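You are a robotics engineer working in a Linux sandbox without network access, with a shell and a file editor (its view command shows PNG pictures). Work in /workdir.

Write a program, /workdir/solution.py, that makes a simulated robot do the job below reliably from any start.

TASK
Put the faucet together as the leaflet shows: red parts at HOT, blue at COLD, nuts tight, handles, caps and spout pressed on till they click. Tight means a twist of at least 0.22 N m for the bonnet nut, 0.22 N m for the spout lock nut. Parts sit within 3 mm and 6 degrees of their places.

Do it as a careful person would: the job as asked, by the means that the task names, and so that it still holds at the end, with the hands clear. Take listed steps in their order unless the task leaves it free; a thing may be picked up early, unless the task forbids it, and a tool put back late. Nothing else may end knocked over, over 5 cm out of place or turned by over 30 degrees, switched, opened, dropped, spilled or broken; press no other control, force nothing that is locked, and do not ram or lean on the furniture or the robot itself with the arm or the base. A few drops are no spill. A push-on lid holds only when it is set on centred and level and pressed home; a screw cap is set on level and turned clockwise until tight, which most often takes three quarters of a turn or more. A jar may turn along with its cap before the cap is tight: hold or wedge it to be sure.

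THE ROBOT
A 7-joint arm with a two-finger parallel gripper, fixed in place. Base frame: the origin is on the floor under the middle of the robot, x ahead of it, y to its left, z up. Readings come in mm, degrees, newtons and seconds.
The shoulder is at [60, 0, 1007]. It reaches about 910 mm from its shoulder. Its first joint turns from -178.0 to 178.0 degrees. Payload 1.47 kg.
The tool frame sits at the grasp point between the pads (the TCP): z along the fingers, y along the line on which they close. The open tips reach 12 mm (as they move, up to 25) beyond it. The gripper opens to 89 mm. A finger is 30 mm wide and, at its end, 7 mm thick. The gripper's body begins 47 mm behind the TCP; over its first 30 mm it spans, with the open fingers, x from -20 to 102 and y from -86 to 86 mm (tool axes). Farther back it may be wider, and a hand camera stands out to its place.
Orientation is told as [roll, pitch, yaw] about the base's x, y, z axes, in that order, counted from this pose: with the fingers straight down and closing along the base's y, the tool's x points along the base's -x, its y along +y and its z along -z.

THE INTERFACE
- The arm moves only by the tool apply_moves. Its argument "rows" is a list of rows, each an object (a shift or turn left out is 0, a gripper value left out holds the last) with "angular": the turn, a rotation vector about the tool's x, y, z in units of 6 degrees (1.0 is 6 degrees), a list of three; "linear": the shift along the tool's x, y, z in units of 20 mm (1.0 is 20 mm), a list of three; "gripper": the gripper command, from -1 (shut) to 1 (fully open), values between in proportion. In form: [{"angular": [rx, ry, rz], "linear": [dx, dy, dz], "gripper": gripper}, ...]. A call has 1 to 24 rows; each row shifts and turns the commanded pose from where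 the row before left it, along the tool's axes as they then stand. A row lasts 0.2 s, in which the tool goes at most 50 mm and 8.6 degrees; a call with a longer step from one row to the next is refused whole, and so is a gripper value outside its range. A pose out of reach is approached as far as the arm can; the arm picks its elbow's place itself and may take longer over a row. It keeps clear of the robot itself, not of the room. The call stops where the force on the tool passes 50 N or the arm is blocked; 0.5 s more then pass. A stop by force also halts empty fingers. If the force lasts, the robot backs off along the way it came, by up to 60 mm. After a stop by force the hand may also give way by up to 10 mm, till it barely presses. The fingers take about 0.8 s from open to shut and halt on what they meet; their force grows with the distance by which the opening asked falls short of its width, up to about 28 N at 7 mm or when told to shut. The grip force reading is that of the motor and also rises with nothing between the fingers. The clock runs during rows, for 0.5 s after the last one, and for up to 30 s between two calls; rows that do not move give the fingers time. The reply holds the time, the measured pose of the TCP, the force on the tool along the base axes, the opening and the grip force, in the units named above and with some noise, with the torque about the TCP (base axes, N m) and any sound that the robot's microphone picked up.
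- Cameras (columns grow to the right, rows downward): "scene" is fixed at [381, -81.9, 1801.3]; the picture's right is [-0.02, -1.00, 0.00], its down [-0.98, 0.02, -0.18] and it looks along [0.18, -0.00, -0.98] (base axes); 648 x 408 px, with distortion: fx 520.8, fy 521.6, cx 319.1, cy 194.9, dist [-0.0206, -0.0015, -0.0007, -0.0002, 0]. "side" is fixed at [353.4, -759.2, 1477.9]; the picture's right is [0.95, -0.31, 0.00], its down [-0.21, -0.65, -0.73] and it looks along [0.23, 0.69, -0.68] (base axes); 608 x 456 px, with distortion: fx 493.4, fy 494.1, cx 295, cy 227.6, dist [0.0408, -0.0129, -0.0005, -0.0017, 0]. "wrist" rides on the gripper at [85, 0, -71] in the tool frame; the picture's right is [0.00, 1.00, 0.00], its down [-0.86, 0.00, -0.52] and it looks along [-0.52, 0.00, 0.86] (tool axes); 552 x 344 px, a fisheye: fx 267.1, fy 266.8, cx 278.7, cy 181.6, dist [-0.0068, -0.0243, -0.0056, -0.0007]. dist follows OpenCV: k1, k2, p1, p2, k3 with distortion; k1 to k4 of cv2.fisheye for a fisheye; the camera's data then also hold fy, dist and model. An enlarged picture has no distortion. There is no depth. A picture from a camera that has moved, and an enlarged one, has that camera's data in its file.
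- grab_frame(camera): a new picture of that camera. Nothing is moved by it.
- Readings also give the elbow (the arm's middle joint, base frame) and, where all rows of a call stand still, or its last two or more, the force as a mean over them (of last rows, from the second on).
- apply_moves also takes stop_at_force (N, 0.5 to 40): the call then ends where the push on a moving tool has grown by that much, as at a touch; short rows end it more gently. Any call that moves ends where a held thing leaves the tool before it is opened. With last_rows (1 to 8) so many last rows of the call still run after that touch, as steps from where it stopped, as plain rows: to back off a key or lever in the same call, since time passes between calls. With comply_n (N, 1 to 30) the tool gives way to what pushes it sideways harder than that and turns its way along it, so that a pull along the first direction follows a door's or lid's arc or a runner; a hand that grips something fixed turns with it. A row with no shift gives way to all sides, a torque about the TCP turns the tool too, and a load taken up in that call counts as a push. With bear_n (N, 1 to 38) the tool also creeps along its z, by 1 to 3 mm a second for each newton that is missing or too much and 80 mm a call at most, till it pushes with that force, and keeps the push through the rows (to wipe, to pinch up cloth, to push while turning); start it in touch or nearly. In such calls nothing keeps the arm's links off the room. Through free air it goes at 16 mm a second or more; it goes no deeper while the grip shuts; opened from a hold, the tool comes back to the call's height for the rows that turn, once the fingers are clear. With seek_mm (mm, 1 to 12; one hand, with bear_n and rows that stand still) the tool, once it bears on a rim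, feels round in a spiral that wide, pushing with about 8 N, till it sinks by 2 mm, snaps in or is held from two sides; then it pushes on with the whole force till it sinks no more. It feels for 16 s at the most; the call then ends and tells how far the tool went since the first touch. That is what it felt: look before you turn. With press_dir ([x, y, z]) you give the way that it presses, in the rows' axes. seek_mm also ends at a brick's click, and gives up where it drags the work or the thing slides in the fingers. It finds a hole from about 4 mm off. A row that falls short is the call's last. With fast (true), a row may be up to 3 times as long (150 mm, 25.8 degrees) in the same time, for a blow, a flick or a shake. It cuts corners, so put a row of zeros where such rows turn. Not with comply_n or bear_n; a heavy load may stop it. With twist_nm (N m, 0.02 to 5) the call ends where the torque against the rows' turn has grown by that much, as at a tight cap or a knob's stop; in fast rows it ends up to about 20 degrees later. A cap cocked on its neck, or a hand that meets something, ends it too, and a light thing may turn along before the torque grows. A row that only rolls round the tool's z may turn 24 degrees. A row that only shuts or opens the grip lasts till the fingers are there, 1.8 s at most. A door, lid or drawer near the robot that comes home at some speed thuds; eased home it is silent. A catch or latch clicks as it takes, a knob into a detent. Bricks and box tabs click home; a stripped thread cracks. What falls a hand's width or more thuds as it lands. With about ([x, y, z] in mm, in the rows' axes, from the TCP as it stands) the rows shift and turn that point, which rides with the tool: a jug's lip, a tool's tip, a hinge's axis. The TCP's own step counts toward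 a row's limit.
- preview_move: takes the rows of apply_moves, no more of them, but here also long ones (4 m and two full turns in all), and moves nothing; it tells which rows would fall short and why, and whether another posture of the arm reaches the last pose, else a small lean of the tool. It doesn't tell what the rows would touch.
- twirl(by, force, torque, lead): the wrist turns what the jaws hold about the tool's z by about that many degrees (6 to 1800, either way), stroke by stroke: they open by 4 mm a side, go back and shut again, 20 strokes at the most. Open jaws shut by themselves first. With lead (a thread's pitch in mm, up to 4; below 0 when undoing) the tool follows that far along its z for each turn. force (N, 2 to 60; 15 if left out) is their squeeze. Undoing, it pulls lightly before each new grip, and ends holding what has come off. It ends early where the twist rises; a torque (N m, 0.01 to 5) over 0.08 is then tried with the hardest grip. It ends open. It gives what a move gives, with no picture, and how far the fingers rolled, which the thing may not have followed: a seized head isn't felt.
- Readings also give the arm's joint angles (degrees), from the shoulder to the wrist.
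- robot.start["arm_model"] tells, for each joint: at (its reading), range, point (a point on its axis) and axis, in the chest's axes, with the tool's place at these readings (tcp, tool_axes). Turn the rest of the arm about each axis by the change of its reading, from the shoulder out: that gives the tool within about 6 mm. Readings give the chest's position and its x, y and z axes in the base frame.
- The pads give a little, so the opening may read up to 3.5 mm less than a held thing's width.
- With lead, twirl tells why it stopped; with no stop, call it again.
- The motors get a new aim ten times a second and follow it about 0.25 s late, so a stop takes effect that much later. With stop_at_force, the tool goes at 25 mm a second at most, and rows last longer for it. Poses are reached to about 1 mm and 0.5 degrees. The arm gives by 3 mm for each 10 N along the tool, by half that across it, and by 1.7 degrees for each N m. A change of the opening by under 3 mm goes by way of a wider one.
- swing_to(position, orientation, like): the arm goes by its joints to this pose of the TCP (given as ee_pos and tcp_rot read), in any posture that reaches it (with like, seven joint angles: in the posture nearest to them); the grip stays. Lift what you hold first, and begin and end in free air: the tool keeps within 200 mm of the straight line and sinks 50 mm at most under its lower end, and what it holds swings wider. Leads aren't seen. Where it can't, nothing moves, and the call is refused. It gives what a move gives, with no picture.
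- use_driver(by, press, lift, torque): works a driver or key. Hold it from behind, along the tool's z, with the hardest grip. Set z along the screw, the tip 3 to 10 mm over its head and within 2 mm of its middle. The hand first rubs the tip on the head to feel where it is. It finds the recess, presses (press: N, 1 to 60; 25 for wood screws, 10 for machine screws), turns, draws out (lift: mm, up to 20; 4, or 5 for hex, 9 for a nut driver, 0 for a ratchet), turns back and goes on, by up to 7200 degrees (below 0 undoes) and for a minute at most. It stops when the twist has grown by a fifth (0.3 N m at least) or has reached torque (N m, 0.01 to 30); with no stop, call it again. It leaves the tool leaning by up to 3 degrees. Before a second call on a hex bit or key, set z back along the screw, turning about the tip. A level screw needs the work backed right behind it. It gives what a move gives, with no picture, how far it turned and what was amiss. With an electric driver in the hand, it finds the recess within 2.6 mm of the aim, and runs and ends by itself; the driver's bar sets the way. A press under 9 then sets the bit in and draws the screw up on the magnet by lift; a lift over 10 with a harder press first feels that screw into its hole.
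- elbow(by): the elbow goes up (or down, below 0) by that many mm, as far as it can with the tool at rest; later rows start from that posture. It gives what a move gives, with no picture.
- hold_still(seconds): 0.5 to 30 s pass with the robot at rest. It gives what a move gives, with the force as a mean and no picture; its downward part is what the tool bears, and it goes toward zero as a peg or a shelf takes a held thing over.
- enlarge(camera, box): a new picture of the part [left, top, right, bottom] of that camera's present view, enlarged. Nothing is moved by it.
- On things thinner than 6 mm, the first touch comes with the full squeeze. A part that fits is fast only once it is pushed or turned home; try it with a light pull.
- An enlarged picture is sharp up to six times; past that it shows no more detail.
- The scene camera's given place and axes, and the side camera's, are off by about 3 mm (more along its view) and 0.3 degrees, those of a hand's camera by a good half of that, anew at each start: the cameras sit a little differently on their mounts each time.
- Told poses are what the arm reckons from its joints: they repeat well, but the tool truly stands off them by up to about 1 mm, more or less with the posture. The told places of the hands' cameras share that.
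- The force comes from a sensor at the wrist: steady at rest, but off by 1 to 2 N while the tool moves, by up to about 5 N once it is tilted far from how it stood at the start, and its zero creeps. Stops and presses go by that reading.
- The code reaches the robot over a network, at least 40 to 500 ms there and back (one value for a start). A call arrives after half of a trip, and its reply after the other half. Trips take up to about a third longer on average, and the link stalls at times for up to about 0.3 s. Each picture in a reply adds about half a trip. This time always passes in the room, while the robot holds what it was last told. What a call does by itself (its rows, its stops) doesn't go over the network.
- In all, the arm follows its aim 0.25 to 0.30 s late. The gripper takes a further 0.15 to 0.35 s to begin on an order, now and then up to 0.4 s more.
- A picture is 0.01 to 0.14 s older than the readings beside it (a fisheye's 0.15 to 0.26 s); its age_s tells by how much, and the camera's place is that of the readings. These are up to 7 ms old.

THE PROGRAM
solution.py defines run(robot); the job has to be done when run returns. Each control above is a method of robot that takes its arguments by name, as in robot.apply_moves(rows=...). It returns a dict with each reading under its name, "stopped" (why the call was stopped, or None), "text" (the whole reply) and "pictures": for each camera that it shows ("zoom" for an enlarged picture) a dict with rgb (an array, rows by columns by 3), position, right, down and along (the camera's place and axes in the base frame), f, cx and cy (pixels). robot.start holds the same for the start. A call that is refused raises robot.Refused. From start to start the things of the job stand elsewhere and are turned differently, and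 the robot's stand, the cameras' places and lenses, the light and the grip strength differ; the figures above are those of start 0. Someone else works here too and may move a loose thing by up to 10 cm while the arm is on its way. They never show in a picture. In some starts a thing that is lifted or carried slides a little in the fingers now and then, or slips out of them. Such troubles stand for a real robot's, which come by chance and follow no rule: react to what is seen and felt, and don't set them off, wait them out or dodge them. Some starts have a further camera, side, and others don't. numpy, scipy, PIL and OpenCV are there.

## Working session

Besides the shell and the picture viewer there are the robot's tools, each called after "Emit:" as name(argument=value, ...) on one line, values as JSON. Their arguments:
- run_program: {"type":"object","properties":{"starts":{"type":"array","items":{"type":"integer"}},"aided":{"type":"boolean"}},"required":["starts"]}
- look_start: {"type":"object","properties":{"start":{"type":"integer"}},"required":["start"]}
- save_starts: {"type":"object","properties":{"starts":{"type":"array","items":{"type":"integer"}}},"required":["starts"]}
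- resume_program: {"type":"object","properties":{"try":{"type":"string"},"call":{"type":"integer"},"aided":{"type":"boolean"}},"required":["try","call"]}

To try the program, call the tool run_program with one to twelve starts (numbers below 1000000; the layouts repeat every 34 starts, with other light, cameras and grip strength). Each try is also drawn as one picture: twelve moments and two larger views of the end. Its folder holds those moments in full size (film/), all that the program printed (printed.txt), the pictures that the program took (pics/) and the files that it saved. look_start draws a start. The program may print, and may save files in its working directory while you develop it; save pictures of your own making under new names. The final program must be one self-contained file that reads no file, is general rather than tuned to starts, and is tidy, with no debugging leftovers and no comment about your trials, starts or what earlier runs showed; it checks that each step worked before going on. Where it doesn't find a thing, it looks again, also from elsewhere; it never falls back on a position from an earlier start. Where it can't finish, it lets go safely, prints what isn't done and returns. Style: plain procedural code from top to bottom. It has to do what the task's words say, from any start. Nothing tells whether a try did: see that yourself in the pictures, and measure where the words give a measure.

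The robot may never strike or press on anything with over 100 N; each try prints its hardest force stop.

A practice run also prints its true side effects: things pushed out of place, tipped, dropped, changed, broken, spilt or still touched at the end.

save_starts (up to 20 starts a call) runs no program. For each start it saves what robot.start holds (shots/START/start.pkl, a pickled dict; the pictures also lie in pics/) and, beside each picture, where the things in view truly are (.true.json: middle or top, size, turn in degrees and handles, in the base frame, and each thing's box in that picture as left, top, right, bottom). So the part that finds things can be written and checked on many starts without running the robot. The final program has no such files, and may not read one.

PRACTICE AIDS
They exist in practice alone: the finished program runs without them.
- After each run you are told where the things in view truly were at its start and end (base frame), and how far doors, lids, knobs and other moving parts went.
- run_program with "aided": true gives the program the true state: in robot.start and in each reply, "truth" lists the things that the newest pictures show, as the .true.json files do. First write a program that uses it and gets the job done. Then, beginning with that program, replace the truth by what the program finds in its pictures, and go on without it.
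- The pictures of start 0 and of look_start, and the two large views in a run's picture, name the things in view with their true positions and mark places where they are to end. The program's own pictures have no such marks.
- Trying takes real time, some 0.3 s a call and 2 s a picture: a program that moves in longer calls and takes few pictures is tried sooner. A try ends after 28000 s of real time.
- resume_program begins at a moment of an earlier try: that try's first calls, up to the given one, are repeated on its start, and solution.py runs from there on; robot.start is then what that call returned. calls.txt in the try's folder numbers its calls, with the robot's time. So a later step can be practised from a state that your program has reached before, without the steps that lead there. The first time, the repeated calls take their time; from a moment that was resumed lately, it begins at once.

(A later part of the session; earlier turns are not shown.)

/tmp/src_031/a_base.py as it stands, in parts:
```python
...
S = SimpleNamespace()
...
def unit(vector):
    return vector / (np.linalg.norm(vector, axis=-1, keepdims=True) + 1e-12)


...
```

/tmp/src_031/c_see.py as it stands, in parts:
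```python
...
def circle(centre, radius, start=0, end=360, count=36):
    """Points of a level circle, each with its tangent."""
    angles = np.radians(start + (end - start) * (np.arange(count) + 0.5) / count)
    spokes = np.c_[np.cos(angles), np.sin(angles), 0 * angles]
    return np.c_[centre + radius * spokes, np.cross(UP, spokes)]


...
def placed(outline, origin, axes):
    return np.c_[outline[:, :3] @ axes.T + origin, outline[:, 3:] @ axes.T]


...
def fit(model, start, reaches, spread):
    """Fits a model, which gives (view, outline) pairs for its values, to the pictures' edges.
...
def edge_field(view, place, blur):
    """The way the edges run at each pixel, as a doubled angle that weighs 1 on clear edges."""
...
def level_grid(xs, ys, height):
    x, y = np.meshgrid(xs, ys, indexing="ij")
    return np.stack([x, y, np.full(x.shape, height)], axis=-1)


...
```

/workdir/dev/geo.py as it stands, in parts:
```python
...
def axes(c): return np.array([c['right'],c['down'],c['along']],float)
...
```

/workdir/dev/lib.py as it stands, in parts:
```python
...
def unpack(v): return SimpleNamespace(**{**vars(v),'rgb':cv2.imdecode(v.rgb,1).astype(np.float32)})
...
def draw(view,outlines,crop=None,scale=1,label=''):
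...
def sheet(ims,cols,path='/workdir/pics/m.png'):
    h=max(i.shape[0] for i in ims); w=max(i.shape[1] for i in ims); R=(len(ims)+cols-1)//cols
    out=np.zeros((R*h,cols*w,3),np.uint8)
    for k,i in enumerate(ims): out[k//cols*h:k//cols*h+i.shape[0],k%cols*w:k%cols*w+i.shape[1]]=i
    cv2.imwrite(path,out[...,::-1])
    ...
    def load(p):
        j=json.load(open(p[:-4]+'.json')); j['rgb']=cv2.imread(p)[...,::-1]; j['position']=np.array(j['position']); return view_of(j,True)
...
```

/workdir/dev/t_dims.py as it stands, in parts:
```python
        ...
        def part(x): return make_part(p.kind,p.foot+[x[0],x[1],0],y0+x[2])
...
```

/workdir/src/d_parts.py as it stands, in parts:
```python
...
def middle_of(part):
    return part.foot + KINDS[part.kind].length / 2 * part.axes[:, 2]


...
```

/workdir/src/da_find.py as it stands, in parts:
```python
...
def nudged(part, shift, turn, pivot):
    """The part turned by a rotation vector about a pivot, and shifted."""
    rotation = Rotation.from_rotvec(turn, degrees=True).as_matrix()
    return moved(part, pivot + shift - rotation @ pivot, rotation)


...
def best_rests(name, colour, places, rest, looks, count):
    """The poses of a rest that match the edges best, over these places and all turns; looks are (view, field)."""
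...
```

```bash
cd /workdir; grep -n "lowest\|count" /tmp/src_031/d_parts.py | head -20; cat dev/lib.py; cat /tmp/t2.py; cat dev/mkresume.py; cat dev/tiplib.py; cat dev/resumed.py | head -60 | cut -c1-200
```

```text
3:def kind(count, width, low, high, rise, drums, rims, walls=(), lowest=None, period=None):
4:    """A kind of part; heights count from its foot.
7:    and lowest: the same if it is only set down on the table. rise: the middle of the grip
13:    return SimpleNamespace(count=count, width=width, low=low, high=high, rise=rise, drums=drums, rims=rims,
14:                           walls=walls, lowest=lowest or low, period=period, radius=max(drums)[0])
26:                   lowest=1.5, period=90),
27:    "cap": kind(2, 17.6, 6.8, 9.3, 3, [(4.5, 0, 6), (8.8, 6, 14)], [(8.65, 12.85, -1), (8.75, 6, 1)], lowest=1.5),
33:# The rims and walls of what the parts are put on; heights count from the deck.
75:        balls = np.vstack([np.c_[circle([0, 0, height], radius - 3, count=10)[:, :3], [3] * 10]
92:        lines = [circle([0, 0, height], radius, count=24) for radius, height, arc in rims if arc <= 0]
import sys,glob,pickle
sys.path.insert(0,'/workdir/dev')
exec(''.join(open(f).read()+'\n' for f in sorted(glob.glob('/workdir/src/*.py'))))
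np.set_printoptions(suppress=True, linewidth=200, precision=2)
def unpack(v): return SimpleNamespace(**{**vars(v),'rgb':cv2.imdecode(v.rgb,1).astype(np.float32)})
def load_fits(run):
    d=pickle.load(open(sorted(glob.glob(f'/workdir/runs/{run}'))[0]+'/fits.pkl','rb'))
    for f in d['fits']: f['view']=unpack(f['view'])
    return {f['n']:f for f in d['fits']}
def draw(view,outlines,crop=None,scale=1,label=''):
    im=np.clip(view.rgb,0,255).astype(np.uint8); o=np.zeros(2)
    if crop is not None:
        crop=[int(max(c,0)) for c in crop]; im=im[crop[1]:crop[3],crop[0]:crop[2]]; o=np.array(crop[:2])
    im=cv2.resize(im,None,fx=scale,fy=scale,interpolation=cv2.INTER_CUBIC if scale>1 else cv2.INTER_AREA)
    for ol,c in zip(outlines,[(0,255,0),(255,0,255),(0,255,255),(255,255,0)]*20):
        for u in (project(view,ol[:,:3])-o+.5)*scale-.5:
            if np.abs(u).max()<4000: cv2.circle(im,(int(round(u[0]*8)),int(round(u[1]*8))),9,c,-1,cv2.LINE_AA,3)
    cv2.putText(im,label,(2,12),0,0.42,(0,255,0),1,cv2.LINE_AA)
    return im
def sheet(ims,cols,path='/workdir/pics/m.png'):
    h=max(i.shape[0] for i in ims); w=max(i.shape[1] for i in ims); R=(len(ims)+cols-1)//cols
    out=np.zeros((R*h,cols*w,3),np.uint8)
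    for k,i in enumerate(ims): out[k//cols*h:k//cols*h+i.shape[0],k%cols*w:k%cols*w+i.shape[1]]=i
    cv2.imwrite(path,out[...,::-1])
import json,re,os
def run_views(run,first=3,count=5):
    d=sorted(glob.glob(f'/workdir/runs/{run}'))[0]; f=pickle.load(open(d+'/fits.pkl','rb'))
    S.origin,S.frame,S.mount,S.balance,S.axes=f['origin'],f['frame'],np.zeros(6),np.ones(3),np.eye(3)
    S.loose,S.fitted,S.stands,S.rack_holes=[],[],[],np.zeros((0,3))
    def load(p):
        j=json.load(open(p[:-4]+'.json')); j['rgb']=cv2.imread(p)[...,::-1]; j['position']=np.array(j['position']); return view_of(j,True)
    ps=sorted(glob.glob(d+'/pics/*zoom.png')); v=load(ps[0])
    white=np.median(sample(v.rgb,project(v,deck_top())),axis=0); S.balance=white.mean()/white
    return [load(p) for p in ps[first:first+count]]
exec(open('/workdir/dev/lib.py').read())
import time
d=pickle.load(open(glob.glob('/workdir/runs/032*/close.pkl')[0],'rb'))['shots']; ims=[]
S.loose,S.fitted,S.stands=[],[],[]
cases=[(0,'bell',(-175,205)),(3,'bonnet nut',(-188,256)),(6,'spout',(-140,250)),(9,'handle',(-12,182)),(12,'cap',(-162,82)),(15,'bonnet nut',(-163,33)),(18,'collar',(-139,-8)),(21,'cap',(-170,-42)),(24,'cartridge',(-94,-169)),(30,'bell',(-148,-197))]
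for k,name,xy in cases:
    t=time.time(); V=[unpack(s[2]) for s in d[k:k+3]]; mid=np.array([*xy,740.]); looks=[(v,edge_field(v,mid,1.2)) for v in V]
    span=40 if name=='spout' else 14
    places=level_grid(*[np.arange(-span,span+1,2.)+a for a in xy],740).reshape(-1,3); R=[]
    for rest in KINDS[name].rests:
        for p in best_rests(name,None,places,rest,looks,2):
            pairs=[(v,full_outline(p,v.eye)) for v in V]; s,sh=refine(p,pairs,pivot=middle_of(p))
            pairs=[(v,full_outline(s,v.eye)) for v in V]; s2,sh2=refine(s,pairs,(3,3,3,6,6,6),pivot=middle_of(s))
            R.append((sh,sh2,p.score,sum(len(o) for _,o in pairs),rest,s,s2))
    R.sort(key=lambda r:-r[1]); print(name,'%.0fs'%(time.time()-t),[(round(float(r[0]),2),round(float(r[1]),2),round(float(r[2]),2),r[3],r[4][0]) for r in R[:4]], 'dz %.1f'%(underside(R[0][6])-740),'tilt %.0f'%np.degrees(np.arccos(R[0][6].axes[2,2])),flush=True)
    s=R[0][6]
    ims+=[draw(v,[full_outline(s,v.eye)],scale=320/max(v.rgb.shape),label=name) for v in (V[0],V[2])]
sheet(ims,6)
"""python3 dev/mkresume.py RUN body.py -> dev/resumed.py"""
import sys,pickle,re,numpy as np
d=pickle.load(open(f'/workdir/runs/{sys.argv[1]}/fits.pkl','rb'))
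log=open(f'/workdir/runs/{sys.argv[1]}/log.txt').read()
mount=re.search(r'mount (\[.*\])',log).group(1)
s=f'''
def _restore(robot):
    begin(robot)
    S.origin, S.frame, S.mount = np.array({d['origin'].tolist()}), np.array({d['frame'].tolist()}), np.array({mount})
    note(S.reply)
def _stands(rod=(60,250), spout=(55,-250)):
    x, y = rod
    S.stands = [block(x - 130, x + 19, y - 22.5, y + 22.5, 763), block(x - 17, x + 18, y - 17, y + 17, 791), column(spout, 24, 748), column(spout, 9, 771)]
    S.rack_holes = np.array([[x-50, y, 744], [x-105, y, 744.]])
def _fitted(n):
    S.fitted = [make_part(s.kind, np.r_[s.place, s.tight or s.seat], colour=s.colour) for s in STEPS[:n]]
def _F(): return S.frame.T @ S.reply['ft_force'], (S.frame.T @ S.reply['ft_torque']).round(2).tolist()
'''+open(sys.argv[2]).read()
open('/workdir/dev/resumed.py','w').write(s)
def _pack(v): return SimpleNamespace(**{**vars(v), 'rgb': cv2.imencode('.png', np.clip(v.rgb + .5, 0, 255).astype(np.uint8))[1]})
def _truth():
    T = {}
    for p in ([-260, -200, 1060], [-260, 220, 1060]):
        travel(make_pose(np.array(p, float), outward(np.array(p)), 10), WIDE_OPEN)
        for c in ('scene', 'side', 'wrist'):
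            if c in S.robot.start['pictures']:
                for t in S.robot.grab_frame(camera=c).get('truth', []): T[(t['name'], tuple(np.round(t['centre'], -1)))] = dict(t, at=S.frame.T @ (np.array(t['centre']) - S.origin))
    return list(T.values())
def _tip(part, rng, extra, lean=60):
    gs = [g for g, _ in zip(grasps(part, False), range(300))]
    g = min(gs, key=lambda g: g.lean + abs(g.pose[3] - outward(g.pose)) / 30)
    take(part, g); lift(g.lane)
    balls = np.vstack([hand_balls(S.width + 20), balls_of(S.held)]); best = []
    for s in level_grid(np.arange(-175, -100, 15.), np.arange(-240, 241, 20.), TABLE).reshape(-1, 3):
        for h in (-55, 55):
            p = make_pose(s, outward(s) + h, lean if part.kind != 'spout' else 10); p[2] = clear_height(p, balls, solids(), 6)
            wr = p[:3] - 247 * hand_axes(*p[3:])[:, 2] - S.shoulder
            if reachable(p) and np.hypot(*wr[:2]) > 300: best.append((p[2] + rng.random() * 5 - min(sideways(s[:1], s[1:2], solids()).min(), 50) / 3, p))
    p = min(best, key=lambda b: b[0])[1]; p[2] += extra
    travel(p); hp = held_part(); set_grip(S.width + 20); S.held = None
    follow([shifted(S.pose, [0, 0, 90])]); note(S.robot.hold_still(seconds=1))
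    S.loose.append(make_part('bell', [*(hp.foot + 12 * hp.axes[:, 2])[:2], TABLE])); _log('dropped', part.kind, hp.foot, S.reply['joint angles'])

def _restore(robot):
    begin(robot)
    S.origin, S.frame, S.mount = np.array([627.3117545763473, 384.9026508823815, 0.0]), np.array([[0.7071772130561925, -0.7070363423007875, 0.0], [0.7070363423007875, 0.7071772130561924, 0.0], [0.0, 0
    note(S.reply)
def _stands(rod=(60,250), spout=(55,-250)):
    x, y = rod
    S.stands = [block(x - 130, x + 19, y - 22.5, y + 22.5, 763), block(x - 17, x + 18, y - 17, y + 17, 791), column(spout, 24, 748), column(spout, 9, 771)]
    S.rack_holes = np.array([[x-50, y, 744], [x-105, y, 744.]])
def _fitted(n):
    S.fitted = [make_part(s.kind, np.r_[s.place, s.tight or s.seat], colour=s.colour) for s in STEPS[:n]]
def _F(): return S.frame.T @ S.reply['ft_force'], (S.frame.T @ S.reply['ft_torque']).round(2).tolist()
def _run(robot):
    _restore(robot); _stands(); S.balance = np.ones(3); shots = []
    for name, x, y, r in (('bell',-181,219,45),('nut180',-190,259,35),('spout',-150,195,95),('handle',-12,182,42),('cap',-162,82,25),('nut',-161,31,35),('collar',-122,-28,42),('cap180',-170,-42,25),('
        for turn in ((-100, 0, 100) if len(shots) % 2 == 0 else (100, 0, -100)):
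            at = np.array([x, y, 755.])
            try: look_at(at, 190 + r / 2, turn, 30); shots.append((name, at, _pack(zoom(around(at, r))))); _log(name, S.pose, S.reply['joint angles'])
            except Trouble as e: _log(e)
    _pickle.dump(dict(shots=shots), open('close.pkl', 'wb'))
```

```bash
cd /workdir; cat > /tmp/sp.py <<'E'
exec(open('/workdir/dev/lib.py').read())
d=pickle.load(open(glob.glob('/workdir/runs/032*/close.pkl')[0],'rb'))['shots']
S.loose,S.fitted,S.stands=[],[],[]
V=[unpack(s[2]) for s in d[6:9]]
sheet([draw(v,[],scale=620/max(v.rgb.shape)) for v in V],3)
E
python3 /tmp/sp.py
```

```text
(no output)
```

View /workdir/pics/m.png

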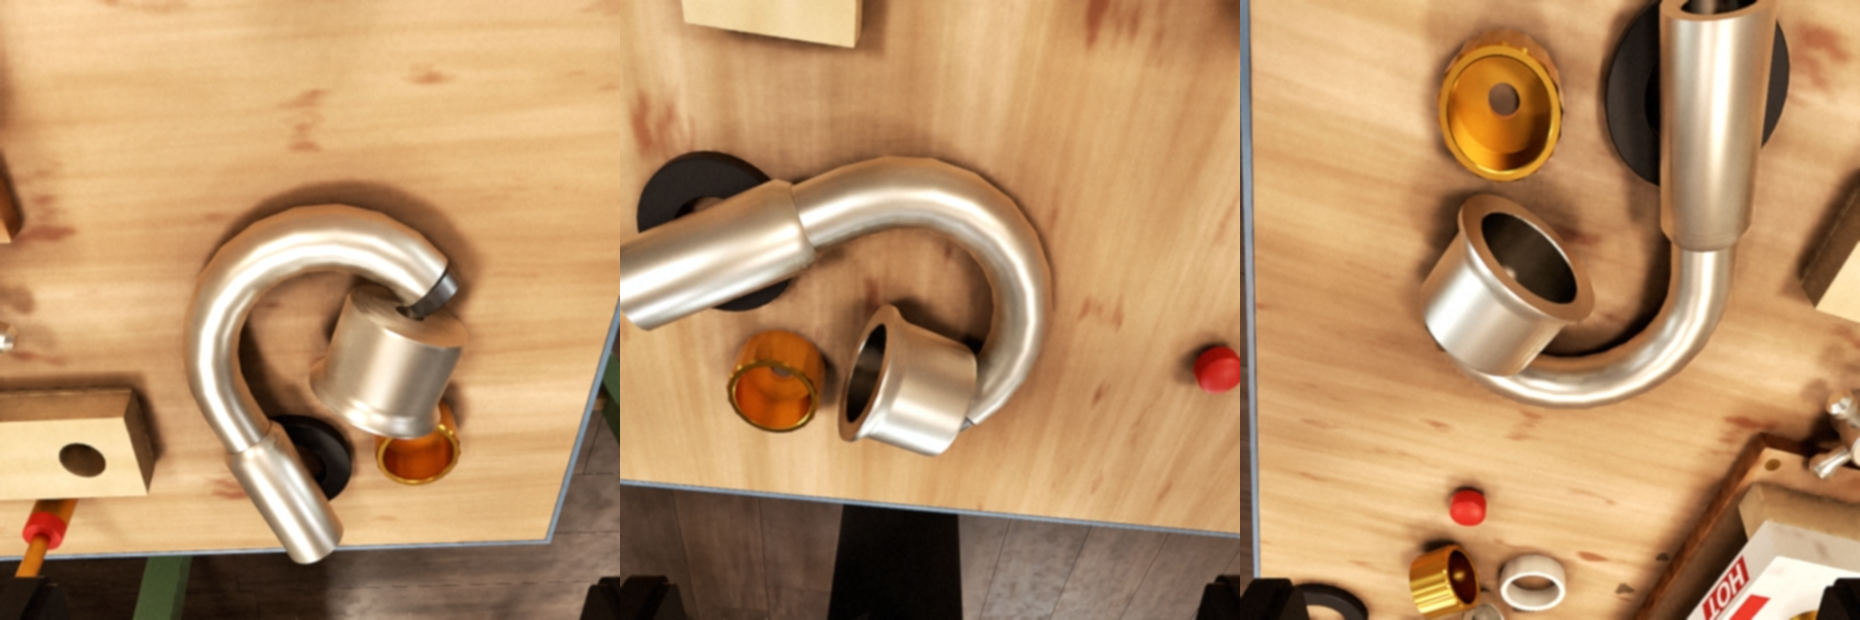

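```bash
cd /workdir; cat > /tmp/sp.py <<'E'
exec(open('/workdir/dev/lib.py').read())
d=pickle.load(open(glob.glob('/workdir/runs/032*/close.pkl')[0],'rb'))['shots']
S.loose,S.fitted,S.stands=[],[],[]
V=[unpack(s[2]) for s in d[6:9]]
mid=np.array([-140,250,740.]); looks=[(v,edge_field(v,mid,1.5)) for v in V]
places=level_grid(*[np.arange(-40,41,3.)+a for a in mid[:2]],740).reshape(-1,3)
R=[]
for rest in ((90,88),(90,-88)):
    R+=best_rests('spout',None,places,rest,looks,1)
p=max(R,key=lambda p:p.score); print([r.score for r in R])
def ol(v,part,R,z0,r,rs,ls,end):
    eye=(v.eye-part.foot)@part.axes
    a=np.radians(np.linspace(3,end,40)); c=np.c_[R*np.cos(a)-R,0*a,z0+R*np.sin(a)]
    def tb(points,radius):
        across=np.cross(unit(np.gradient(points,axis=0)),unit(points-eye))
        return np.vstack([np.c_[s,unit(np.gradient(s,axis=0))] for s in [points+sg*unit(across)*radius for sg in (1,-1)]])
    o=np.vstack([tb(c,r),tb(np.linspace([0,0,2],[0,0,ls-2],14),rs),circle([0,0,0],rs,count=24),circle([0,0,ls],rs,count=24)])
    return placed(o,part.foot,part.axes)
def model(x):
    q=nudged(p,x[:3],x[3:6],middle_of(p)); return [(v,ol(v,q,*x[6:11],170)) for v in V]
x,sh=fit(model,[0,0,0,0,0,0,45,78,10.5,14,60],(6,4,3,2,1.2),np.array([9,9,9,9,9,9,5,9,2,1,4.]))
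print(x,sh)
q=nudged(p,x[:3],x[3:6],middle_of(p)); print(q.foot,q.axes)
sheet([draw(v,[ol(v,q,*x[6:11],190)],scale=620/max(v.rgb.shape)) for v in V],3)
E
python3 /tmp/sp.py
```

```text
[np.float64(0.3109838600656217), np.float64(0.24268055440293257)]
[ 2.74 -2.44  4.51  7.84  1.21 -0.87 44.83 70.9   9.8  13.5  54.53] 0.6132478632478633
[-139.65  290.57  763.67] [[ 0.91  0.05  0.42]
 [ 0.42 -0.12 -0.9 ]
 [ 0.    0.99 -0.13]]
```

View /workdir/pics/m.png

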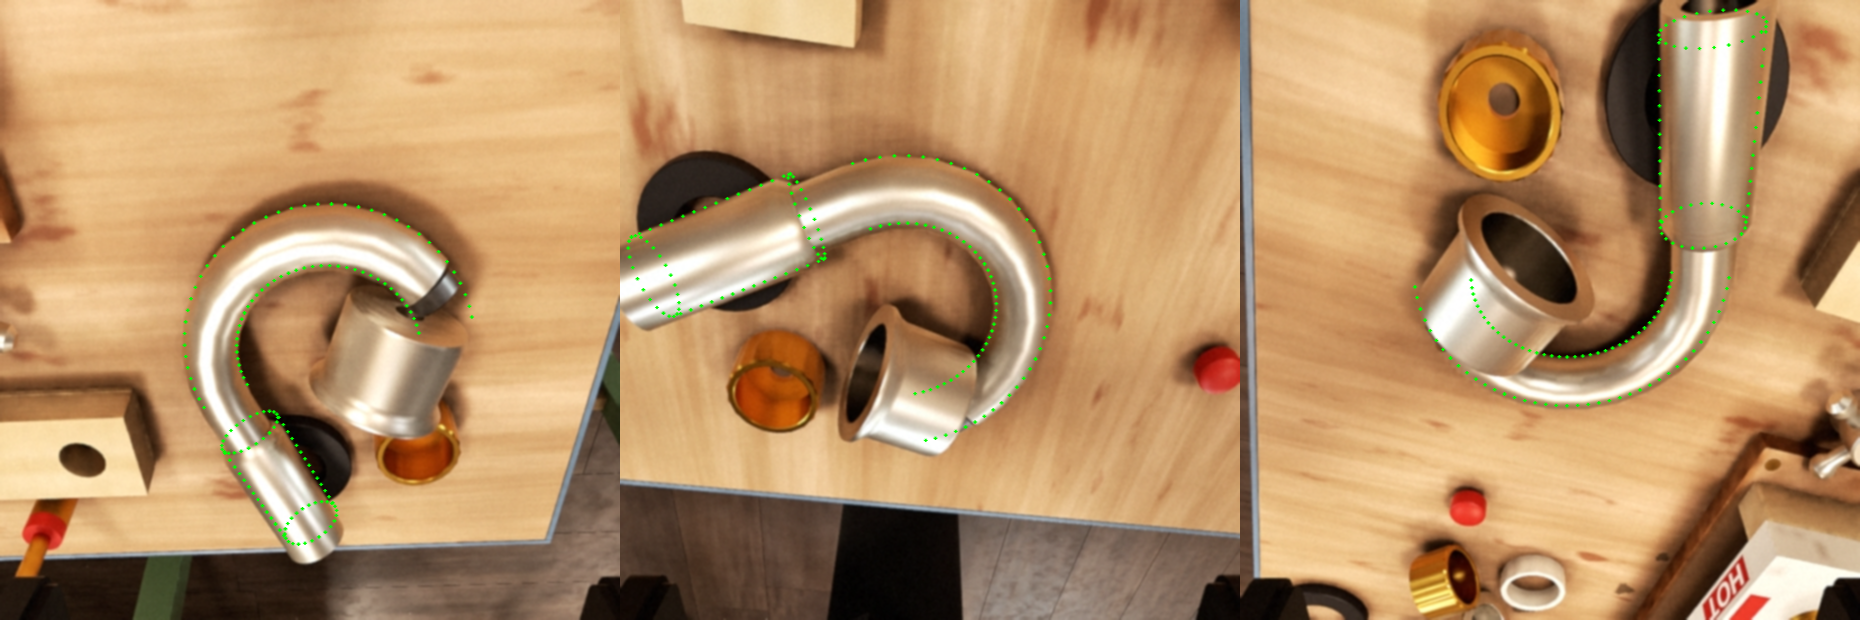

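```bash
cd /workdir; cat >> /tmp/sp.py <<'E'
x[:3]-=8*q.axes[:,2]; x[7]+=8; x[10]+=8
p=nudged(p,x[:3],x[3:6],middle_of(p)); x[:6]=0
def ol(v,part,R,z0,r,rs,ls,end):
    eye=(v.eye-part.foot)@part.axes
    a=np.radians(np.linspace(3,end,40)); c=np.c_[R*np.cos(a)-R,0*a,z0+R*np.sin(a)]
    def tb(points,radius):
        across=np.cross(unit(np.gradient(points,axis=0)),unit(points-eye))
        return np.vstack([np.c_[s,unit(np.gradient(s,axis=0))] for s in [points+sg*unit(across)*radius for sg in (1,-1)]])
    o=np.vstack([tb(c,r),tb(np.linspace([0,0,2],[0,0,ls-2],14),rs),circle([0,0,0],rs,20,160,count=24),circle([0,0,ls],rs,20,160,count=24)])
    return placed(o,part.foot,part.axes)
x,sh=fit(model,x,(3,2,1.2),np.array([9,9,9,9,9,9,5,9,2,1,4.])); print(x,sh)
q=nudged(p,x[:3],x[3:6],middle_of(p)); print(q.foot,q.axes)
sheet([draw(v,[ol(v,q,*x[6:11],172)],scale=620/max(v.rgb.shape)) for v in V],3)
E
python3 /tmp/sp.py
```

```text
[np.float64(0.3109838600656217), np.float64(0.24268055440293257)]
[ 2.74 -2.44  4.51  7.84  1.21 -0.87 44.83 70.9   9.8  13.5  54.53] 0.6132478632478633
[-139.65  290.57  763.67] [[ 0.91  0.05  0.42]
 [ 0.42 -0.12 -0.9 ]
 [ 0.    0.99 -0.13]]
[ 0.16  0.54  2.5   1.97  1.55 -0.68 44.71 80.51  9.64 14.03 62.94] 0.7008547008547008
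[-142.27  298.28  768.87] [[ 0.91  0.08  0.41]
 [ 0.41 -0.16 -0.9 ]
 [-0.01  0.98 -0.17]]
```

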